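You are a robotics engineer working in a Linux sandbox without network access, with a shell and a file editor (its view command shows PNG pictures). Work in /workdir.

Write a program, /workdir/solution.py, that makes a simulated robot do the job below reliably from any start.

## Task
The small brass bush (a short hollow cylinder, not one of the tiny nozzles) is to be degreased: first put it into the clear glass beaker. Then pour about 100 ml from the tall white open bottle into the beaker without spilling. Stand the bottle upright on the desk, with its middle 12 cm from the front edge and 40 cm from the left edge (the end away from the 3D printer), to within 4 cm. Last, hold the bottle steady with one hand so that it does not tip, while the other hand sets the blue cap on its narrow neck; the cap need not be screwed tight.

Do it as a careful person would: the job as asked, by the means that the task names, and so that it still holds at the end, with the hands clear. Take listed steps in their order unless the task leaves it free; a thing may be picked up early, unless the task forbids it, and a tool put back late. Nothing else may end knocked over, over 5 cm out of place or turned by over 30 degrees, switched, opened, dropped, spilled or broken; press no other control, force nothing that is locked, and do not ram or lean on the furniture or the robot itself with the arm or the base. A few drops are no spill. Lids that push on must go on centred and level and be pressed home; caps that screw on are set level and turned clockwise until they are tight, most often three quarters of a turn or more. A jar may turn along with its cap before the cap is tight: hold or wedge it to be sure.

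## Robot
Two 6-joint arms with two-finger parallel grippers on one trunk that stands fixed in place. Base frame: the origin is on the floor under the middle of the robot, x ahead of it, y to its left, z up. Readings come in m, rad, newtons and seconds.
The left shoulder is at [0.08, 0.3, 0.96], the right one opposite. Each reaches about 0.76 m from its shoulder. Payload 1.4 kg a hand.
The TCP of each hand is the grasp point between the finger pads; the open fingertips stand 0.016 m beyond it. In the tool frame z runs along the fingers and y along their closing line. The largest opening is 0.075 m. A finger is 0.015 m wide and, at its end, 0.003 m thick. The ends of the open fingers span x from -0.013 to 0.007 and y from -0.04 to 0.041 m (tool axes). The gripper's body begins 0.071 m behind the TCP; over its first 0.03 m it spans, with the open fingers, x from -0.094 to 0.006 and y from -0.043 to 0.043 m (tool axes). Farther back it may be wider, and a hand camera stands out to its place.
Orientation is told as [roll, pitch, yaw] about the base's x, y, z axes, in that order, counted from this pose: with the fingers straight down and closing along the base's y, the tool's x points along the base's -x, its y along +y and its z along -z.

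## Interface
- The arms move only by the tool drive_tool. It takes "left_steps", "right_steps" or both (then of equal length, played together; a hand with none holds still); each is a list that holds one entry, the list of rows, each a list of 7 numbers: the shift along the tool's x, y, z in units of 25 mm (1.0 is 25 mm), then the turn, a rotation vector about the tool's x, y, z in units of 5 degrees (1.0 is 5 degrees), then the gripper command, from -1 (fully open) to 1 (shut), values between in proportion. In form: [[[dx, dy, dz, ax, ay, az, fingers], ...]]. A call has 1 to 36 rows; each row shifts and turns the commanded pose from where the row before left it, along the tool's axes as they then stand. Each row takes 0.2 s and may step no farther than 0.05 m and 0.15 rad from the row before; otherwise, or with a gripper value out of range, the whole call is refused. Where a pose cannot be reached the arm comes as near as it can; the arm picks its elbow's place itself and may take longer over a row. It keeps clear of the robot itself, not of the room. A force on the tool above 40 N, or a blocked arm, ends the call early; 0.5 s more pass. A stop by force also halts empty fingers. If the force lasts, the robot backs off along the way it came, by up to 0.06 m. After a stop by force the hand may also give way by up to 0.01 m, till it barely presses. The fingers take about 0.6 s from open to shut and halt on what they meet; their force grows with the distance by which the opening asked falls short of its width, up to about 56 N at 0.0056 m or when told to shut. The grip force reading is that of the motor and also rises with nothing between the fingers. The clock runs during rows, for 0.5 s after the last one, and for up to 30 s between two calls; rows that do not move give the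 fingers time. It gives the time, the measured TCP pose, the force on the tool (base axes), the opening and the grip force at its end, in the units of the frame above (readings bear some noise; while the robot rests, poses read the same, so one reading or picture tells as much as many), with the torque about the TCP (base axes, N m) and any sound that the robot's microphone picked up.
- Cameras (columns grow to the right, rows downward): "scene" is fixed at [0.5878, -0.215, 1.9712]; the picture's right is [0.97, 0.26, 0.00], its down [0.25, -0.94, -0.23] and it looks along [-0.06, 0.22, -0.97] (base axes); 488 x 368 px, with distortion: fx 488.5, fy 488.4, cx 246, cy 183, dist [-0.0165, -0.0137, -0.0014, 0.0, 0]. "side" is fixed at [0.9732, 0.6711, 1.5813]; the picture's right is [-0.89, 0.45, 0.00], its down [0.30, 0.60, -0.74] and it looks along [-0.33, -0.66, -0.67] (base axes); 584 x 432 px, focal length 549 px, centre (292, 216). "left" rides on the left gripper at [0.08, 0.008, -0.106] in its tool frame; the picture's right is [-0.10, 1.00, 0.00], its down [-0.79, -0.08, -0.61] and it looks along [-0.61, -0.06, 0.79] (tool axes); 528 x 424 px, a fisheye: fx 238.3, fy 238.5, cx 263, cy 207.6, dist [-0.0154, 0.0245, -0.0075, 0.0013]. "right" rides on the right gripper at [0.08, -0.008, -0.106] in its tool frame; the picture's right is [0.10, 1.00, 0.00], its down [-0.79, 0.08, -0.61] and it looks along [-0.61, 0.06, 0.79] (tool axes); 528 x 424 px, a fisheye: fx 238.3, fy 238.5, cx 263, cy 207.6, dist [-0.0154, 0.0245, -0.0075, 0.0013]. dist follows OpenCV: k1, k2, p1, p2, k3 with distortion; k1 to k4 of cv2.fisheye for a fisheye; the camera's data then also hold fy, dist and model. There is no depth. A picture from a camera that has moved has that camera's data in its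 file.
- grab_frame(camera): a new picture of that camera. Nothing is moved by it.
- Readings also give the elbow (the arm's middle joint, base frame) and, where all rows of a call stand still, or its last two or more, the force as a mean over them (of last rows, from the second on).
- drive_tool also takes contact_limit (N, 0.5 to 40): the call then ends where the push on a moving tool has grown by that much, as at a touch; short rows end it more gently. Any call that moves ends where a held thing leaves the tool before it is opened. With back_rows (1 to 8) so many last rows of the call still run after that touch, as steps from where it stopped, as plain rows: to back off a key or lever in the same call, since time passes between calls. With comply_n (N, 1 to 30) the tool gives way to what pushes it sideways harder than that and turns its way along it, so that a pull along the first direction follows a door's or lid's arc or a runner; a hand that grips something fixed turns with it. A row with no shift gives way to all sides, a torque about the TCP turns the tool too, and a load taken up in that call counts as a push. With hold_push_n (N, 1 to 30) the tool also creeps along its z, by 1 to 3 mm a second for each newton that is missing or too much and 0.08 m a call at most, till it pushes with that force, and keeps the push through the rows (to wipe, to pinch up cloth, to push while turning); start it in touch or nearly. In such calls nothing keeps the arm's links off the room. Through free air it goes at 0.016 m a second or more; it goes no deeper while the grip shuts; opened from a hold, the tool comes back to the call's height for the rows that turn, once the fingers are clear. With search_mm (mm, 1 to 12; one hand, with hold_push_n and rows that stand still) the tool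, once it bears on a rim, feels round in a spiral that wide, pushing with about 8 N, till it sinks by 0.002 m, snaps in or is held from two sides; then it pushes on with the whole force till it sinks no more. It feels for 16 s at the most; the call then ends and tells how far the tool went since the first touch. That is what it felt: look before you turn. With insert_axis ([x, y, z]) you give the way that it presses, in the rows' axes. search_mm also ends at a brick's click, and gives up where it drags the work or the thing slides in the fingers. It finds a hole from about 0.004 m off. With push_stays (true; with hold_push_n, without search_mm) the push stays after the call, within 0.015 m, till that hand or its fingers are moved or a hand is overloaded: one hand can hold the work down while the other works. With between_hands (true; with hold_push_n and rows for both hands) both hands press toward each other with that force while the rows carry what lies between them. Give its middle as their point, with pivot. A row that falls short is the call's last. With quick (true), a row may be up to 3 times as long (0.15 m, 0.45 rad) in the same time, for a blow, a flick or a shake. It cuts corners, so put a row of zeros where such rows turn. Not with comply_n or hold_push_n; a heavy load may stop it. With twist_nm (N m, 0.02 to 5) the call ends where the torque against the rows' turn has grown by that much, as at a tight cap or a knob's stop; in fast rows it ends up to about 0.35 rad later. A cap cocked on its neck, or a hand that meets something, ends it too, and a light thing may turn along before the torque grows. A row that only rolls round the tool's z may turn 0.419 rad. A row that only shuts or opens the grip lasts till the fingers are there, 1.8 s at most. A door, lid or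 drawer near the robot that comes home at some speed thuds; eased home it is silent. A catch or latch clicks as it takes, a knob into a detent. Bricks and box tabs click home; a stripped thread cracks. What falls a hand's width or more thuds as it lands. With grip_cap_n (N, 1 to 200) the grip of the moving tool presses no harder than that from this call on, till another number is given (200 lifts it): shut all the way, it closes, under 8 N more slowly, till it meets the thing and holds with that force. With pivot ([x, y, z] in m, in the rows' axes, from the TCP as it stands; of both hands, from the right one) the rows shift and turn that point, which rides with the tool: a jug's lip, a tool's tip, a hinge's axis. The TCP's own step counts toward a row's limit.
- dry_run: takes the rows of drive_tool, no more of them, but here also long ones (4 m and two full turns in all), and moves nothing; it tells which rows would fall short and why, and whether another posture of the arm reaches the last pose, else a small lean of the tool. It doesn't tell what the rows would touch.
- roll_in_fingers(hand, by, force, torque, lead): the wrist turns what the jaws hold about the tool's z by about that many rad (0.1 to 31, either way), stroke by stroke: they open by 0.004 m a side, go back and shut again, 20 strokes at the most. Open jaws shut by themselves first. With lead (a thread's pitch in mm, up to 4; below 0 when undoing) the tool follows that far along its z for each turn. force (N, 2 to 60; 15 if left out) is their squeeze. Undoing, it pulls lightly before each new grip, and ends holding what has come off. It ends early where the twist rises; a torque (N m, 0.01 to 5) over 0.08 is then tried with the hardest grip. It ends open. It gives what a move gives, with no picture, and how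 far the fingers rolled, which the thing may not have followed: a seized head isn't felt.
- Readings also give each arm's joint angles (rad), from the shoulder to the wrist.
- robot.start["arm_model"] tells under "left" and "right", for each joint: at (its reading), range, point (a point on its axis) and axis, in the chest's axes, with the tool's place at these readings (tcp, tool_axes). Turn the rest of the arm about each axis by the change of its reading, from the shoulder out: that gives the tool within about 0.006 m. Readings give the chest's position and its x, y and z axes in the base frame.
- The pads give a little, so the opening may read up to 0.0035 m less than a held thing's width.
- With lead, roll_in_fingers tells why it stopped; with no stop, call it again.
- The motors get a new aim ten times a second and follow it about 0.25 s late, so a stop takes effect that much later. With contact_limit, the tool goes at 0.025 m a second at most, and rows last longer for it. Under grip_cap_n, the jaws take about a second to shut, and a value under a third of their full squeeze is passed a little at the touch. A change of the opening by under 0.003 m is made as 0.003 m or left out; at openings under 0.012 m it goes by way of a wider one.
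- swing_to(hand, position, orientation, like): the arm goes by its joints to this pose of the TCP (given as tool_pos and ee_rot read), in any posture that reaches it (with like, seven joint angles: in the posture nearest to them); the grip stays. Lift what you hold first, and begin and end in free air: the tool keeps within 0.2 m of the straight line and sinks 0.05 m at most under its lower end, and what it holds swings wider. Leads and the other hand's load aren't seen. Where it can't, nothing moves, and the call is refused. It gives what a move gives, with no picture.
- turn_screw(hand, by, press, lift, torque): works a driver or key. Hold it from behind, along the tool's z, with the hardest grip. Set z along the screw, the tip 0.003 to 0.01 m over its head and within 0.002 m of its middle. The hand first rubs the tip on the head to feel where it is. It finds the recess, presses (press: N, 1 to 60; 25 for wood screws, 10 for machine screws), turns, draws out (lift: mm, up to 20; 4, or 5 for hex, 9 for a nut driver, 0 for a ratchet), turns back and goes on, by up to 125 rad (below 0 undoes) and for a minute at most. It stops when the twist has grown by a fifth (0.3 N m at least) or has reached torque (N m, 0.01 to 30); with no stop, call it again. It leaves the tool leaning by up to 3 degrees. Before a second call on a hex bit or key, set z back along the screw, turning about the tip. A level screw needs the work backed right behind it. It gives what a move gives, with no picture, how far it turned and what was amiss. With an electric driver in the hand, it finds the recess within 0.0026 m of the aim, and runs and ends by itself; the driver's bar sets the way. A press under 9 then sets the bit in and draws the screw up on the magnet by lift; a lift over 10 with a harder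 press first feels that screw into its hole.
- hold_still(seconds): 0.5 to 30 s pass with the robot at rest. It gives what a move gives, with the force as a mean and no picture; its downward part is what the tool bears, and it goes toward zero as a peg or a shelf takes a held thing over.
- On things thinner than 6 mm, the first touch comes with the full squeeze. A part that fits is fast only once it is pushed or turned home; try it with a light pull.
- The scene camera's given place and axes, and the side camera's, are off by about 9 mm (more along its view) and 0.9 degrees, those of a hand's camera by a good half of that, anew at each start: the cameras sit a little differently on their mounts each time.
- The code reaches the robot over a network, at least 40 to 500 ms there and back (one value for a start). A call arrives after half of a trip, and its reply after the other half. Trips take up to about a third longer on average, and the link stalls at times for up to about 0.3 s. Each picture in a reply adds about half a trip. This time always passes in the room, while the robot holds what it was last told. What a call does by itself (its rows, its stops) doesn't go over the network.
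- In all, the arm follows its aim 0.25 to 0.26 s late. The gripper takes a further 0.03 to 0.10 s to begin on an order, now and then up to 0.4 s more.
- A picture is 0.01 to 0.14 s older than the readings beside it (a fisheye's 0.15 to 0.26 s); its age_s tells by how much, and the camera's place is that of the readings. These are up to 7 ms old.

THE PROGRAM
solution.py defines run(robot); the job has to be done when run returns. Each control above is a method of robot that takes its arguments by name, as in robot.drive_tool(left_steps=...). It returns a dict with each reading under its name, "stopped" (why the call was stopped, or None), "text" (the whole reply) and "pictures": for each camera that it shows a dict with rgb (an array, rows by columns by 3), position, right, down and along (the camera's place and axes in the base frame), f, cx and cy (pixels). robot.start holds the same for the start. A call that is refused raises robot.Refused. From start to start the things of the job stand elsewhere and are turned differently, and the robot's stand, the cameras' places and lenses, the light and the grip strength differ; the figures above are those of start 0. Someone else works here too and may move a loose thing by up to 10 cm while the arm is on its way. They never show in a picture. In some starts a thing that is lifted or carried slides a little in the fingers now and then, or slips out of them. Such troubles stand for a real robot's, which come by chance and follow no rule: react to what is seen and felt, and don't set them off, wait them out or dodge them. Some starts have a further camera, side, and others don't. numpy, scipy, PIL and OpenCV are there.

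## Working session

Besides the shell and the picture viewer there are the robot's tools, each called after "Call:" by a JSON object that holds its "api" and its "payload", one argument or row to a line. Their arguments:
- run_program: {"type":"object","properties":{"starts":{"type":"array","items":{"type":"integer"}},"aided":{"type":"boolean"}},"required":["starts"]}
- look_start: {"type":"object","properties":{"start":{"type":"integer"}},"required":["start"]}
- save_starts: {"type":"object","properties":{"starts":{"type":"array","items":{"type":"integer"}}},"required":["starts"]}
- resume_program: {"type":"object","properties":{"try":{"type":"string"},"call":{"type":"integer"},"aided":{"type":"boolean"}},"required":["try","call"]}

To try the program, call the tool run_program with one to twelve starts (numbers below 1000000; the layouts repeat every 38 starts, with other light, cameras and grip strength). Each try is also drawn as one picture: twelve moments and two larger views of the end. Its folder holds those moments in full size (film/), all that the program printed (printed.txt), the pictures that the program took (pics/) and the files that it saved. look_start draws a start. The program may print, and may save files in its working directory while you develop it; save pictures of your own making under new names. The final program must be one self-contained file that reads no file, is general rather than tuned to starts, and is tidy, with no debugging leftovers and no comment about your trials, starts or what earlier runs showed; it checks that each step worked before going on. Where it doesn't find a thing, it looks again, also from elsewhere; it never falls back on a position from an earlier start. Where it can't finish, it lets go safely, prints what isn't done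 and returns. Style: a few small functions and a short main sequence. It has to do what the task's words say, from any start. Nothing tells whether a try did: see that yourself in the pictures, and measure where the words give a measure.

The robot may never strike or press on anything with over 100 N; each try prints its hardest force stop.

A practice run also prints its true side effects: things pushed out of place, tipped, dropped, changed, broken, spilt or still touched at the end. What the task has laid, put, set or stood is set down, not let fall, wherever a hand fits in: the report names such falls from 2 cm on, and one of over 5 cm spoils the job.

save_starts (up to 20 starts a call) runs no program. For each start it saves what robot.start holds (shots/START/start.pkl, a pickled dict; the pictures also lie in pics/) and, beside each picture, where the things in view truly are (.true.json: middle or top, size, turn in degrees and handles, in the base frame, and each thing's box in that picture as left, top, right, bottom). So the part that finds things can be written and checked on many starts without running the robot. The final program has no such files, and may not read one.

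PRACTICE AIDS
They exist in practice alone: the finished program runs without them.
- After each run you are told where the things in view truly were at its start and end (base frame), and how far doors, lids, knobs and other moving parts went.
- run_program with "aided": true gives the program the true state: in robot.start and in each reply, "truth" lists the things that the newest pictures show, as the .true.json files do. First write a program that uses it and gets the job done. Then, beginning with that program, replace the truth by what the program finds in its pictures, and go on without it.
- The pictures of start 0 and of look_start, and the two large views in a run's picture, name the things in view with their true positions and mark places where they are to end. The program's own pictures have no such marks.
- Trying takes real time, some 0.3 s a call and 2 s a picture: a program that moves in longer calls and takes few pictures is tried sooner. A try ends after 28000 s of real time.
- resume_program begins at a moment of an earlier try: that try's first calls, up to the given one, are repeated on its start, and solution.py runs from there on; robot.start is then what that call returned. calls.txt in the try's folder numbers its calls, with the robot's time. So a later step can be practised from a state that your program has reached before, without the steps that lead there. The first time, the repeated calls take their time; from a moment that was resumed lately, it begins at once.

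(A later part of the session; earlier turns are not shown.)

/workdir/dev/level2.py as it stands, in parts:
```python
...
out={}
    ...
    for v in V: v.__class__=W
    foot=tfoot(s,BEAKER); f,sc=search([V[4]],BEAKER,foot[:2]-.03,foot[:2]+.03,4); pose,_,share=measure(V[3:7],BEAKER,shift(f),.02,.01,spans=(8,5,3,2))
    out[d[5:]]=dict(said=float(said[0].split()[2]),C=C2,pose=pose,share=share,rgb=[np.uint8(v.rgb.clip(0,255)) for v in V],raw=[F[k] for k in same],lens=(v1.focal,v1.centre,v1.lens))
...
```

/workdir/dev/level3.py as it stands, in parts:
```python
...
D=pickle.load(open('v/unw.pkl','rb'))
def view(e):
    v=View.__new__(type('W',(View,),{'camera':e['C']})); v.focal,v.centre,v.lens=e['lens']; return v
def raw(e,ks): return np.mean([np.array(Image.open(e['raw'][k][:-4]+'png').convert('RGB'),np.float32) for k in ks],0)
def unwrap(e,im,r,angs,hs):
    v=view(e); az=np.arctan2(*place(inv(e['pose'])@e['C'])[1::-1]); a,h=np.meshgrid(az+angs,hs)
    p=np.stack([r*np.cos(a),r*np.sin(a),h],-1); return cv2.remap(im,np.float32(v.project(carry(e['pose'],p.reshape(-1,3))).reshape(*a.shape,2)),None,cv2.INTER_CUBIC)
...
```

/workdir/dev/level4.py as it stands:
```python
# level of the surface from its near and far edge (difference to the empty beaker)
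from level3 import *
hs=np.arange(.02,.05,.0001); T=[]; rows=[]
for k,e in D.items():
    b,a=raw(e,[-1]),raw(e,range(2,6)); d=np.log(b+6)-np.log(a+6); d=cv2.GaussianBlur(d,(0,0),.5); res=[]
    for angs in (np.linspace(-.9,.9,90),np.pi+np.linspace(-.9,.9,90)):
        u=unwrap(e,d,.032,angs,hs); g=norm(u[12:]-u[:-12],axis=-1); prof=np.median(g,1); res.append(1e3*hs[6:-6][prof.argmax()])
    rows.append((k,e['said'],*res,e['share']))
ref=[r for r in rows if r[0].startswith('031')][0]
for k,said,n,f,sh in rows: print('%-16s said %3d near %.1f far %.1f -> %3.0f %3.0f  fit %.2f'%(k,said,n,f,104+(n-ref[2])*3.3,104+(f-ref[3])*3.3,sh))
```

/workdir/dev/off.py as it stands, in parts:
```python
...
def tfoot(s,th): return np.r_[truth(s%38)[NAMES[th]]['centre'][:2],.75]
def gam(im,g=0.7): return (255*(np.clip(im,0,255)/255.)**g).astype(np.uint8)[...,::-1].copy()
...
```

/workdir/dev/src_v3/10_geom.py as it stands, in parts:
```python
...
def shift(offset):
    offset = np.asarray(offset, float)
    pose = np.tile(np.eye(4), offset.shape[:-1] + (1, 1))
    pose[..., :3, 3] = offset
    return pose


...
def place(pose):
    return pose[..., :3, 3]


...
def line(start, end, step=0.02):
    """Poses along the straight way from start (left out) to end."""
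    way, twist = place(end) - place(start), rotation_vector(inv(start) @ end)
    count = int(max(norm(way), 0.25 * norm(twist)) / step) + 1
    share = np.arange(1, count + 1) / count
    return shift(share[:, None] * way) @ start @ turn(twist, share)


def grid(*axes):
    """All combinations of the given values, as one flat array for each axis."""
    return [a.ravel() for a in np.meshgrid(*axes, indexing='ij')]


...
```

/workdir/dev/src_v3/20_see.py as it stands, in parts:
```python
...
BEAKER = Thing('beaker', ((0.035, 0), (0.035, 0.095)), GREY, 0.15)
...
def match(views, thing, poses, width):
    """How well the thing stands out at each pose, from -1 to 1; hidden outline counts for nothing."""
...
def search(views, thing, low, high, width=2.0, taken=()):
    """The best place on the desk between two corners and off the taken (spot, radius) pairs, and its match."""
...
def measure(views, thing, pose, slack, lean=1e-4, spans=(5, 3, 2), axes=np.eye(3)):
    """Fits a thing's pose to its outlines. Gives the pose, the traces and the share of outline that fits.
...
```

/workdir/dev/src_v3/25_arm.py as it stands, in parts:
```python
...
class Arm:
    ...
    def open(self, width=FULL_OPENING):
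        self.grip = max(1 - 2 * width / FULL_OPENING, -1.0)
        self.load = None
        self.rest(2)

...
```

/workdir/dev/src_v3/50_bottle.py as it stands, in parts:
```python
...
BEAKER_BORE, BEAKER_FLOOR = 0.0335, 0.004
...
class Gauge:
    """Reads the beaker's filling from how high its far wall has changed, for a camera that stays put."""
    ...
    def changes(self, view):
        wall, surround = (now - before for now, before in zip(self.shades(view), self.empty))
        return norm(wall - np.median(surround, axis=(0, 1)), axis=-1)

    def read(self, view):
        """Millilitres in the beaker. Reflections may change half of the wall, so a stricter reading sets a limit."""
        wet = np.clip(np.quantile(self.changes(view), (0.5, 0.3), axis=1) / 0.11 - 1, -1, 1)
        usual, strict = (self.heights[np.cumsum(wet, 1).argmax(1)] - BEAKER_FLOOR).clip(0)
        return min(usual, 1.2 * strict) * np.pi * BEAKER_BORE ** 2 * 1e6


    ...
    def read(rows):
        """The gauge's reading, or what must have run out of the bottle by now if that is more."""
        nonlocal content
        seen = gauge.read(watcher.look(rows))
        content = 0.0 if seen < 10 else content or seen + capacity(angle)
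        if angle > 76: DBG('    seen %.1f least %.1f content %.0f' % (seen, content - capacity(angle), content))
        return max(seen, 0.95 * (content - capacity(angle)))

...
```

View /workdir/runs/036_start62628/film.png

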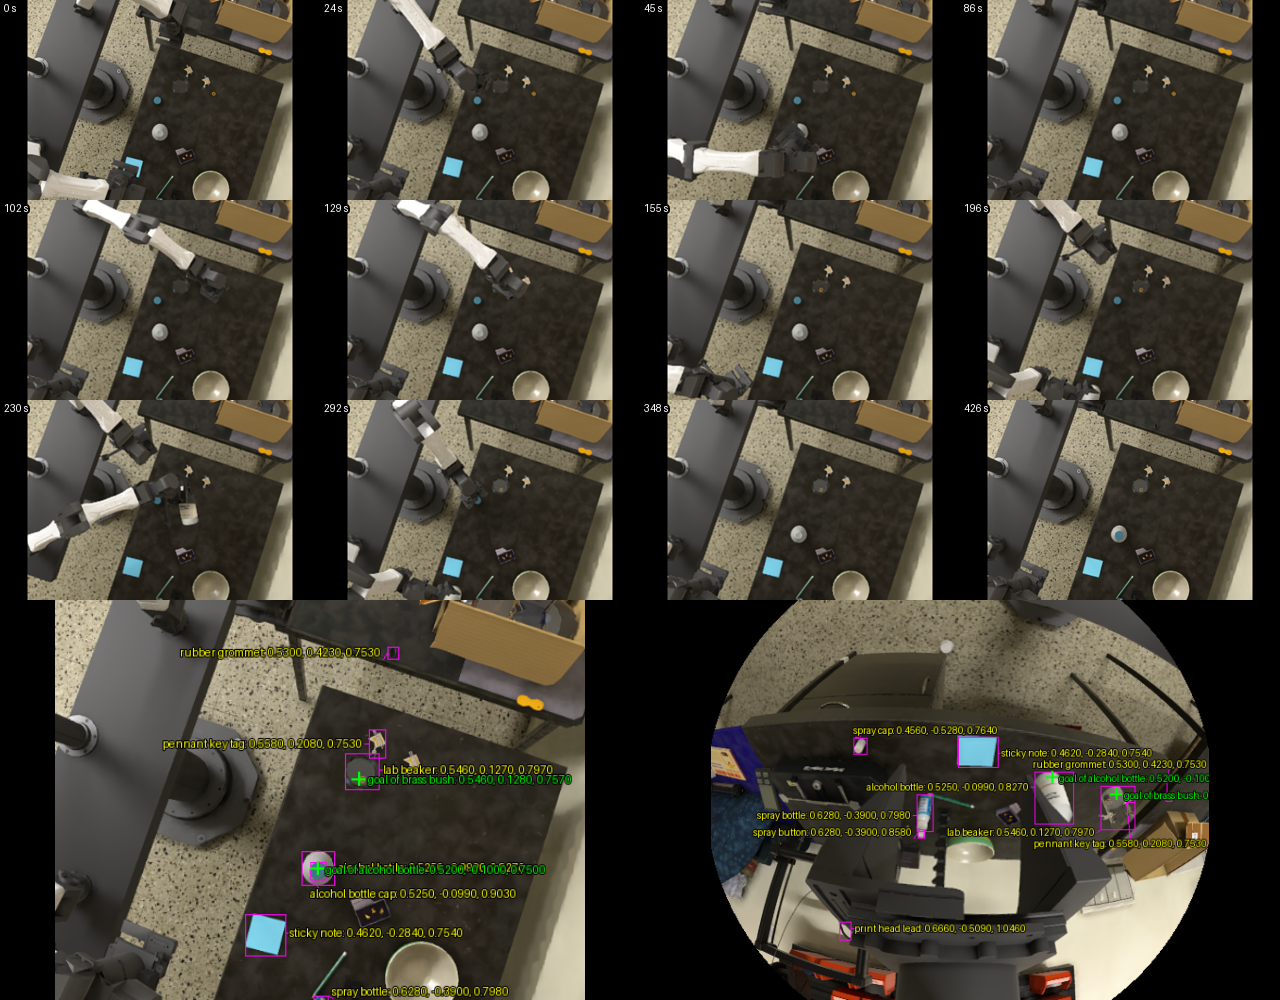

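```bash
cd /workdir; python3 dev/level2.py 031 036 >/dev/null 2>&1; (cd dev && python3 level4.py); python3 dev/level.py 036 | head -14
```

```text
031_start153     said 100 near 33.0 far 34.2 -> 104 104  fit 0.79
036_start105656  said 100 near 23.9 far 29.8 ->  74  89  fit 0.88
036_start140465  said  93 near 23.8 far 24.5 ->  74  72  fit 0.53
036_start148258  said 106 near 34.1 far 36.1 -> 108 110  fit 0.80
036_start162587  said  97 near 31.5 far 32.5 ->  99  98  fit 0.68
036_start277089  said 100 near 31.0 far 33.4 ->  97 101  fit 0.60
036_start575551  said  99 near 33.9 far 35.5 -> 107 108  fit 0.73
036_start62628   said 102 near 33.9 far 34.4 -> 107 105  fit 0.72
036_start694923  said  98 near 49.3 far 22.5 -> 158  65  fit 0.55
036_start738858  said 102 near 32.2 far 34.3 -> 101 104  fit 0.74
036_start745069  said  93 near 30.6 far 32.0 ->  96  97  fit 0.74
036_start819358  said  94 near 28.9 far 28.8 ->  90  86  fit 0.78
036_start861235  said 102 near 32.7 far 34.5 -> 103 105  fit 0.77
105656 24 205_right.json 252_right.json 0.79 0.74
140465 22 187_right.json 230_right.json 0.63 0.52
148258 20 /168_left.json /207_left.json 0.84 0.8
162587 21 158_right.json 200_right.json 0.53 0.65
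277089 20 /158_left.json /197_left.json 0.46 0.24
575551 21 /165_left.json /206_left.json 0.67 0.71
62628 21 /149_left.json /191_left.json 0.76 0.74
694923 23 156_right.json 202_right.json 0.63 0.57
738858 22 /149_left.json /192_left.json 0.72 0.76
745069 20 /165_left.json /204_left.json 0.74 0.74
819358 25 /153_left.json /202_left.json 0.78 0.78
861235 20 /160_left.json /198_left.json 0.72 0.78
```

View /workdir/v/lev0.png

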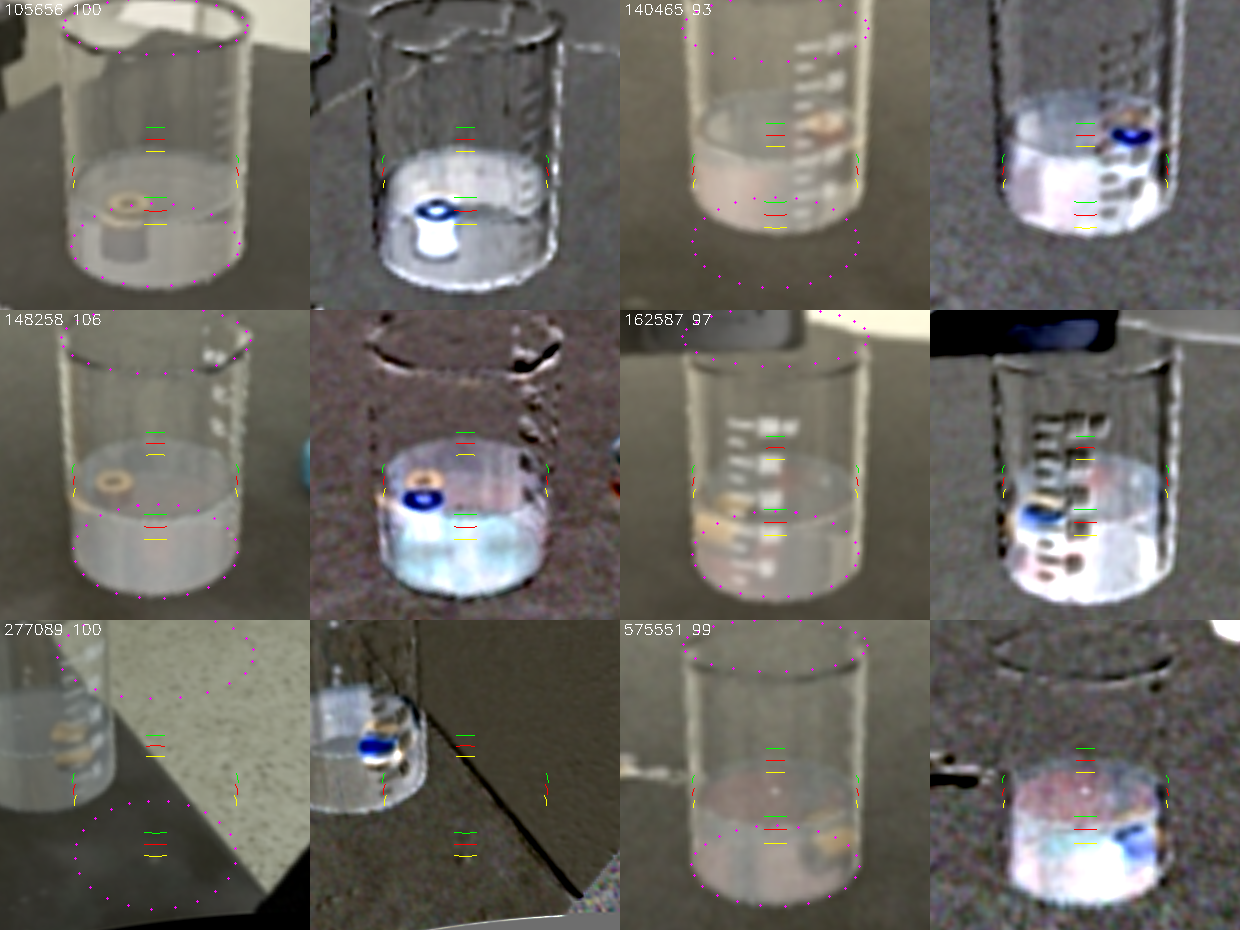

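View /workdir/v/lev1.png

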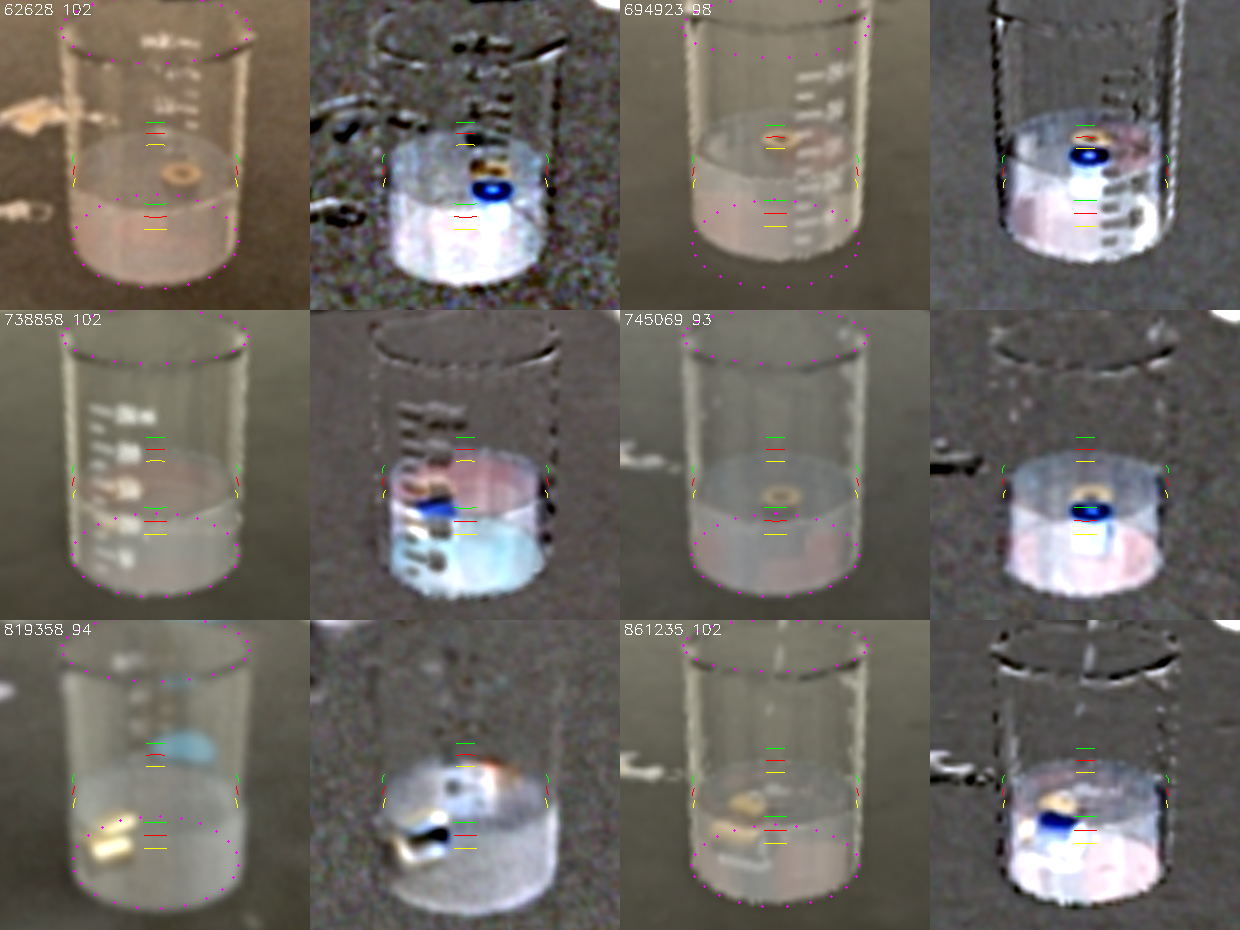

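```bash
cd /workdir; sed -n 1,118p dev/src/50_bottle.py; sed -n 146,176p dev/src/50_bottle.py; cat dev/level3.py
```

```text
# ---------------------------------------------------------------- pouring

GOAL = np.array([0.12, -0.40, 0.0])         # from the desk's front left corner
NECK = BOTTLE.profile[-1][0]
POUR_ANGLES = radians([30, 45, 60, 75, 90, 105])
BEAKER_BORE, BEAKER_FLOOR = 0.0335, 0.004
WANTED_ML = 100
STEEPEST = 108              # degrees of tipping at which the bottle has run empty


def tipped(mouth, spin, angle):
    """The bottle's pose when it is tipped by angle along the x of a pose over the beaker's rim."""
    back = np.interp(angle, radians([0, 45, 75]), (0.075, 0.016, 0.012))
    above = np.interp(angle, radians([0, 45, 60, 80]), (0.09, 0.066, 0.052, 0.034))
    lip = shift(np.stack([-back, 0 * back, above], -1))
    return mouth @ lip @ turn(Y, angle) @ shift([-NECK, 0, -BOTTLE.height]) @ turn(Z, spin)


def plan_pour(scene, arm, hold):
    """What speaks against the best way to pour; its mouth, from the beaker's foot, and its spin."""
    spot = scene.spots[BEAKER]
    heading, twist, lift, short = grid(radians(np.arange(-120, 121, 10)), radians(np.arange(-90, 91, 10)),
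                                       (0, 0.012), (0, 0.011, 0.02))
    offset = np.outer(BEAKER.height + lift, Z) + np.outer(short, unit((arm.base - spot) * [1, 1, 0]))
    mouth, spin = shift(offset) @ turn(Z, heading + arm.azimuth(spot)), twist - np.arctan2(*inv(hold)[1::-1, 2])
    ways = shift(spot) @ tipped(mouth[:, None], spin[:, None], POUR_ANGLES) @ inv(hold)
    stream = post(*spot[:2], 0.012, BEAKER.height + 0.03, DESK_HEIGHT)
    faults = risk(scene.space(arm, [BOTTLE], [stream]).margins(ways, Hand(2 * BOTTLE.radius)))
    usable, laden = faults < np.inf, Hand(2 * BOTTLE.radius, BOTTLE, hold)
    faults[usable] += risk(scene.space(arm, [BOTTLE, BEAKER]).margins(ways[usable], laden))
    off_centre = norm(carry(tipped(mouth, spin, np.pi / 2), np.array([[0, 0, BOTTLE.height]]))[:, 0, :2], axis=-1)
    faults += risk(BEAKER_BORE - 0.007 - off_centre) + 3 * lift + 10 * short + 0.1 * (heading * arm.side > 0)
    best = faults.argmin()
    DBG('  plan_pour', faults[best].round(2), np.degrees([heading[best], twist[best]]).round(), lift[best], short[best])
    return faults[best], mouth[best], spin[best]


def plan_stand(scene, arm, hand, aim, leeway, skip=()):
    """What speaks against the best way to stand a load near the aim, and that way: above, down, away."""
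    spin, x, y = grid(radians(np.arange(0, 360, 10)), *[np.linspace(-leeway, leeway, 3 + int(leeway / 0.03))] * 2)
    down = shift(aim + np.outer(x, X) + np.outer(y, Y)) @ turn(Z, spin) @ inv(hand.hold)
    backward = -unit(down[:, :3, 2] * [1, 1, 0])
    away = 0.02 * Z + 0.085 * backward if hand.load is BOTTLE else 0.05 * Z
    ways = np.stack([shift(0.04 * Z) @ down, down, shift(away) @ down], 1)
    space, laden = scene.space(arm, skip), Hand(FULL_OPENING, hand.load, hand.hold)
    faults = (risk(space.margins(ways[:, :2], laden)) + risk(space.margins(ways[:, 2:], Hand()))
              + 0.06 * np.hypot(x, y) / leeway + 0.01 * abs(arm.joints_for(down)[:, 4]))
    for thing in scene.spots.keys() - skip:
        faults += np.exp(-norm(place(down @ hand.hold) - scene.spots[thing], axis=-1) / 0.05)
    return best_of(faults, ways)


def plan_bottle(scene, pouring=True):
    """The arm, the opening and the way to a grasp of the bottle that also serves for pouring and for standing it."""
    spot, options = scene.spots[BOTTLE], []
    for rank, arm in enumerate(sorted(scene.free_arms(), key=lambda arm: norm(spot - arm.base))):
        for tilt, height in ((75, 0.085), (65, 0.085), (85, 0.1), (55, 0.085)):
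            fault, way = best_of(*side_grasps(scene, arm, BOTTLE, tilt, height, 0.004))
            if fault < 1 and not any(option[0] < 0.2 for option in options):
                hand = Hand(FULL_OPENING, BOTTLE, inv(way[-1]))
                fault += plan_stand(scene, arm, hand, scene.corner + GOAL, 0.012, [BOTTLE, CAP])[0] + 0.1 * rank
                fault += plan_pour(scene, arm, hand.hold)[0] if pouring else 0
                options.append((fault, arm, FULL_OPENING, way))
                DBG('  plan_bottle', arm.name, tilt, options[-1][0].round(2))
    return choose(options, 'the bottle cannot be handled where things stand')[1:]


def plan_watch(scene, arm, bottles):
    """What speaks against the best pose for watching the beaker and the bottle at its poses; and that pose."""
    spot, pourer = scene.spots[BEAKER], scene.partner(arm)
    around, away, height, yaw, tilt = grid(radians(np.arange(0, 360, 15)), (0.17, 0.21, 0.25, 0.3, 0.36), (0.17, 0.21),
                                           radians([-45, -30, 30, 45]), radians([10, 25, 40, 55]))
    eyes = spot + place(turn(Z, around) @ shift(np.outer(away, -X))) + np.outer(height, Z)
    poses = shift(eyes) @ pointing(around + yaw, tilt) @ shift(-place(arm.mount))
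    keep = arm.room(poses) > 0.008
    poses, eyes, around, away, height = (a[keep] for a in (poses, eyes, around, away, height))
    view = [view for view in scene.views if view.arm is arm and view.opening > 0.07][-1]
    shown = [sample(view.free, view.pixels(carry(inv(poses @ arm.mount), points))).mean(-1)
             for points in (spot + thing_points(BEAKER) * [1.2, 1.2, 0.7], carry(bottles[3], thing_points(BOTTLE)))]
    pouring = pourer.joints_for(bottles @ inv(pourer.hold))
    hidden = scene.space(arm, other=(pouring, pourer.hand)).sight_gaps(eyes, spot + 0.02 * Z) < 0.026
    space = scene.space(arm, other=(np.r_[np.linspace(pourer.joints, pouring[0], 8), pouring], pourer.hand))
    across = np.cos(around - np.arctan2(*bottles[3, 1::-1, 2]))
    faults = 5 * (1 - shown[0]) + 1 - shown[1] + hidden + away + abs(height / away - 0.7) / 5
    faults += 0.5 * (across - 0.1) ** 2
    best = np.argsort(faults)[:600]
    faults = faults[best] + 3 * risk(space.margins(poses[best, None], Hand()) - 0.005)
    i = best[faults.argmin()]; DBG('  plan_watch', faults.min().round(2), 'around', np.degrees(around[i]).round(), away[i], height[i], 'shown', shown[0][i].round(2), shown[1][i].round(2), hidden[i], across[i].round(2))
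    return best_of(faults, poses[best])


class Gauge:
    """Reads the beaker's filling from how high its far wall has changed, for a camera that stays put."""

    def __init__(self, view, foot):
        self.heights = np.arange(BEAKER_FLOOR - 0.015, 0.075, 0.00025)
        far = np.arctan2(*(foot - place(view.camera))[1::-1]) + radians(np.linspace(-60, 60, 49))
        self.wall = foot + place(turn(Z, far) @ shift(BEAKER_BORE * X)) + self.heights[:, None, None] * Z
        self.surround = foot + thing_points(BEAKER) * np.linspace(1.5, 3, 8)[:, None, None] * [1, 1, 0.2]
        self.empty = self.shades(view)

    def shades(self, view):
        logs = cv2.GaussianBlur(view.logs, (0, 0), 0.7)
        return [sample(logs, view.project(points)) for points in (self.wall, self.surround)]

    def changes(self, view):
        wall, surround = (now - before for now, before in zip(self.shades(view), self.empty))
        return norm(wall - np.median(surround, axis=(0, 1)), axis=-1)

    def read(self, view):
        """Millilitres in the beaker. Reflections may change half of the wall, so a stricter reading sets a limit."""
        wet = np.clip(np.quantile(self.changes(view), (0.5, 0.3), axis=1) / 0.11 - 1, -1, 1)
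        usual, strict = (self.heights[np.cumsum(wet, 1).argmax(1)] - BEAKER_FLOOR).clip(0)
        return min(usual, 1.2 * strict) * np.pi * BEAKER_BORE ** 2 * 1e6


def fill(arm, watcher, gauge, tool):
    """Tips the bottle little by little until the beaker holds the wanted amount, and tips it back as it was."""
    angle, poured, content = 55, 0.0, 0.0

    def read(rows):
        """The gauge's reading, or what must have run out of the bottle by now if that is more."""
        nonlocal content
        seen = gauge.read(watcher.look(rows))
        content = 0.0 if seen < 10 else content or seen + capacity(angle)
        if angle > 76: DBG('    seen %.1f least %.1f content %.0f' % (seen, content - capacity(angle), content))
        return max(seen, 0.95 * (content - capacity(angle)))

    for _ in range(3):
        rate, then = 0.0, arm.time
        while poured + 0.9 * rate < WANTED_ML - 2 and angle < STEEPEST:
            angle += np.clip((WANTED_ML + 4 - poured - 3 * rate) / 24, 0, 1.5) if poured > 3 else 2.5
            arm.follow(arm.joints_for(tool(angle)), 0.5)
            before, poured = poured, read(0)
            rate, then = max(poured - before, 0) / (arm.time - then), arm.time
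            if angle > 76: DBG('  pour %.1f true %.1f ml %.1f rate %.1f t %.1f' % (angle, np.degrees(np.arccos((arm.pose @ arm.hold)[2, 2])), poured, rate, then), (1e3 * place(arm.pose @ arm.hold @ shift([0, 0, .155]) - tool(angle) @ arm.hold @ shift([0, 0, .155]))).round(1))
        arm.reach(tool([angle - 6, angle - 12]), 1.0)
        poured = read(5)
        DBG('  poured', poured)
        if poured > 0.9 * WANTED_ML or angle >= STEEPEST:
            break
        angle -= 2
    arm.reach(tool(np.linspace(angle - 12, 55, 4)), 0.6)
    return poured


def prepare_pour(scene, arm):
from off import *
from PIL import Image
D=pickle.load(open('v/unw.pkl','rb'))
def view(e):
    v=View.__new__(type('W',(View,),{'camera':e['C']})); v.focal,v.centre,v.lens=e['lens']; return v
def raw(e,ks): return np.mean([np.array(Image.open(e['raw'][k][:-4]+'png').convert('RGB'),np.float32) for k in ks],0)
def unwrap(e,im,r,angs,hs):
    v=view(e); az=np.arctan2(*place(inv(e['pose'])@e['C'])[1::-1]); a,h=np.meshgrid(az+angs,hs)
    p=np.stack([r*np.cos(a),r*np.sin(a),h],-1); return cv2.remap(im,np.float32(v.project(carry(e['pose'],p.reshape(-1,3))).reshape(*a.shape,2)),None,cv2.INTER_CUBIC)
if __name__=='__main__':
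    T=[]; hs=np.arange(.095,-.002,-.00025); angs=np.linspace(-1.3,1.3,150)
    for k,e in D.items():
        a=unwrap(e,raw(e,range(3,7)),.035,angs,hs); g=a.mean(-1); e['tick']=np.percentile(g[60:330,20:130],98)/np.median(g[60:330,20:130])
    for k,e in sorted(D.items(),key=lambda x:-x[1]['tick']*(x[1]['share']>.5))[:8]:
        b=unwrap(e,raw(e,[-1]),.035,angs*1,hs); b=gam((b-np.percentile(b,2))/np.ptp(np.percentile(b,[2,99.5]))*255,.8); b=cv2.resize(b,None,fx=2,fy=1.25)
        for mm in range(0,95,10): y=int((.095-mm/1e3)/.00025*1.25); cv2.line(b,(0,y),(10,y),(0,0,255)); cv2.putText(b,str(mm),(12,y+4),0,.35,(0,255,255))
        cv2.putText(b,'%s %d'%(k[9:],e['said']),(40,14),0,.5,(0,255,0)); T.append(b)
    cv2.imwrite('v/a.png',np.vstack([np.hstack(T[:4]),np.hstack(T[4:8])]))
```

```bash
cd /workdir; python3 - <<'E'
import re
s=open('dev/level2.py').read()
s=s.replace("foot=tfoot(s,BEAKER); f,sc=search([V[4]],BEAKER,foot[:2]-.03,foot[:2]+.03,4); pose,_,share=measure(V[3:7],BEAKER,shift(f),.02,.01,spans=(8,5,3,2))",
"""foot=tfoot(s,BEAKER); sc=0; fits=[]
    gx,gy,gz=grid(np.arange(-.05,.051,.005),np.arange(-.05,.051,.005),np.arange(-.04,.041,.005)); feet=foot+np.c_[gx,gy,gz]
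    scs=np.concatenate([match([V[4]],BEAKER,shift(p),3) for p in np.array_split(feet,4)]); sc=scs.max()
    for f in feet[np.argsort(-scs)[:25:3]]: fits.append(measure(V[3:7],BEAKER,shift(f),.02,.03,spans=(8,5,3,2)))
    pose,_,share=max(fits,key=lambda f:f[2])""")
open('dev/level2.py','w').write(s)
E
python3 dev/level2.py 031 036 2>&1 | tail -13; (cd dev && python3 level4.py)
cat > dev/t72.py <<'E'
from level3 import *
T=[]
for k in sys.argv[1:]:
    e=D[k]; V=[]
    for i in range(len(e['raw'])):
        v=view(e); v.rgb=cv2.GaussianBlur(raw(e,[i]),(0,0),.6); v.logs=np.log(v.rgb+6); V.append(v)
    g=Gauge(V[2],place(e['pose'])); out=[]
    for v in V[3:]:
        wet=np.clip(np.quantile(g.changes(v),(.5,.3),axis=1)/.11-1,-1,1); out.append('%d/%d'%tuple((g.heights[np.cumsum(wet,1).argmax(1)]-BEAKER_FLOOR).clip(0)*np.pi*BEAKER_BORE**2*1e6))
    print(k,' '.join(out))
    hs=np.arange(.1,-.012,-.00025); b,a=raw(e,[-1]),raw(e,range(2,6)); row=[]
    for angs in (np.linspace(-1.3,1.3,100),np.pi+np.linspace(-1.3,1.3,100)):
        u=unwrap(e,b,.0335,angs,hs); u=gam((u-np.percentile(u,2))/np.ptp(np.percentile(u,[2,99]))*255,.8)
        d=np.clip(110+260*unwrap(e,np.log((b+6)/(a+6)).astype(np.float32),.0335,angs,hs),0,255).astype(np.uint8)[...,::-1].copy()
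        row+=[u,d]
    t=np.hstack(row)
    for mm in range(0,100,10): y=int((.1-mm/1e3)/.00025); cv2.line(t,(0,y),(10,y),(0,0,255)); cv2.line(t,(195,y),(205,y),(0,0,255)); cv2.putText(t,str(mm),(12,y+4),0,.35,(0,255,255))
    cv2.putText(t,'%s %d'%(k[9:],e['said']),(40,14),0,.5,(0,255,0)); T.append(t)
T+=[0*T[0]]*(-len(T)%3); cv2.imwrite('v/a.png',np.vstack([np.hstack(T[i:i+3]) for i in range(0,len(T),3)]))
E
cd dev; python3 t72.py 031_start153 036_start105656 036_start140465 036_start694923 036_start819358 036_start277089
```

```text
031_start153 21 0.77 0.78 100
036_start105656 24 0.9 0.88 100
036_start140465 22 0.79 0.71 93
036_start148258 20 0.84 0.81 106
036_start162587 21 0.75 0.69 97
036_start277089 20 0.71 0.64 100
036_start575551 21 0.8 0.78 99
036_start62628 21 0.82 0.73 102
036_start694923 23 0.8 0.73 98
036_start738858 22 0.83 0.76 102
036_start745069 20 0.79 0.75 93
036_start819358 25 0.82 0.78 94
036_start861235 20 0.79 0.79 102
031_start153     said 100 near 33.4 far 34.1 -> 104 104  fit 0.78
036_start105656  said 100 near 23.3 far 31.2 ->  71  94  fit 0.88
036_start140465  said  93 near 29.2 far 28.8 ->  90  87  fit 0.71
036_start148258  said 106 near 34.6 far 35.7 -> 108 109  fit 0.81
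036_start162587  said  97 near 31.8 far 31.5 ->  99  95  fit 0.69
036_start277089  said 100 near 38.7 far 34.3 -> 121 105  fit 0.64
036_start575551  said  99 near 33.0 far 38.1 -> 103 117  fit 0.78
036_start62628   said 102 near 34.0 far 34.7 -> 106 106  fit 0.73
036_start694923  said  98 near 32.7 far 33.6 -> 102 102  fit 0.73
036_start738858  said 102 near 32.1 far 35.6 -> 100 109  fit 0.76
036_start745069  said  93 near 30.7 far 32.7 ->  95  99  fit 0.75
036_start819358  said  94 near 29.0 far 28.9 ->  89  87  fit 0.78
036_start861235  said 102 near 32.4 far 20.9 -> 101  60  fit 0.79
031_start153 0/0 0/0 0/0 0/0 0/0 0/0 0/0 0/0 0/0 0/0 7/1 39/33 44/43 66/63 81/78 94/93 105/104 106/105
036_start105656 0/0 0/0 0/0 0/0 0/0 0/0 0/0 0/0 0/0 0/0 0/0 19/16 28/25 45/44 56/54 67/65 78/75 84/81 84/83 88/87 94/92
036_start140465 0/0 0/0 0/0 0/0 0/0 0/0 0/0 0/0 0/0 0/0 0/0 15/11 30/27 50/47 59/57 67/66 75/74 87/74 84/83
036_start694923 0/0 0/0 0/0 0/0 0/0 0/0 0/0 0/0 0/0 0/0 0/0 0/0 8/6 23/21 40/38 59/56 72/68 77/75 93/90 98/97
036_start819358 0/0 0/0 0/0 0/0 0/0 0/0 0/0 0/0 0/0 0/0 14/5 24/22 36/33 58/54 64/55 61/56 72/67 83/79 91/86 92/90 97/94 94/92
036_start277089 0/0 0/0 0/0 0/0 0/0 0/0 0/0 0/0 0/0 0/0 25/22 36/33 57/54 72/68 86/80 99/93 105/97
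```

View /workdir/v/a.png

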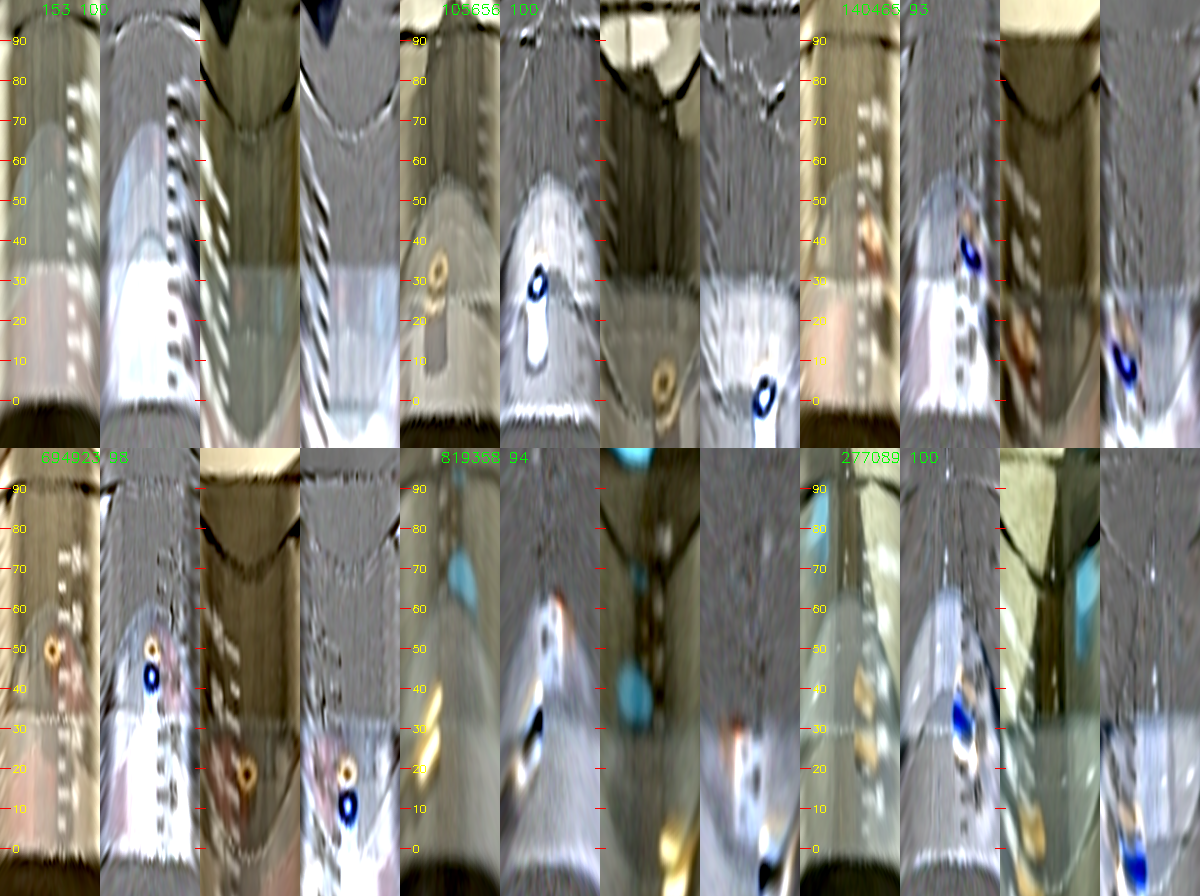

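```bash
cd /workdir; cmp solution.py dev/final_v3.py && python3 - <<'E'
import glob,random
used={int(d.split('start')[1]) for d in glob.glob('runs/0*_start*')}
L=lambda r:{int(d.split('start')[1])%38 for d in glob.glob(f'runs/{r}_*')}
a,b=L('036'),L('032'); print(sorted(a),sorted(b))
rest=[l for l in range(38) if l not in a|b]+sorted(b-a); print(rest)
random.seed(); S=[l+38*random.randrange(100,26000) for l in rest]; assert not used&set(S); print(S[:12]); print(S[12:24]); print(S[24:])
E
df -h /workdir | tail -1
```

```text
[2, 3, 4, 16, 17, 20, 23, 24, 31] [8, 9, 10, 11, 14, 16, 19, 25, 28, 34, 35, 37]
[0, 1, 5, 6, 7, 12, 13, 15, 18, 21, 22, 26, 27, 29, 30, 32, 33, 36, 8, 9, 10, 11, 14, 19, 25, 28, 34, 35, 37]
[961020, 176321, 987473, 333418, 404935, 364584, 248229, 57813, 441426, 288099, 963930, 287762]
[609623, 437067, 365590, 405682, 191021, 372208, 20186, 474895, 355348, 597143, 723040, 350189]
[179271, 757938, 933656, 22303, 167731]
/dev/vda        252G   13G   69G  16% /
```

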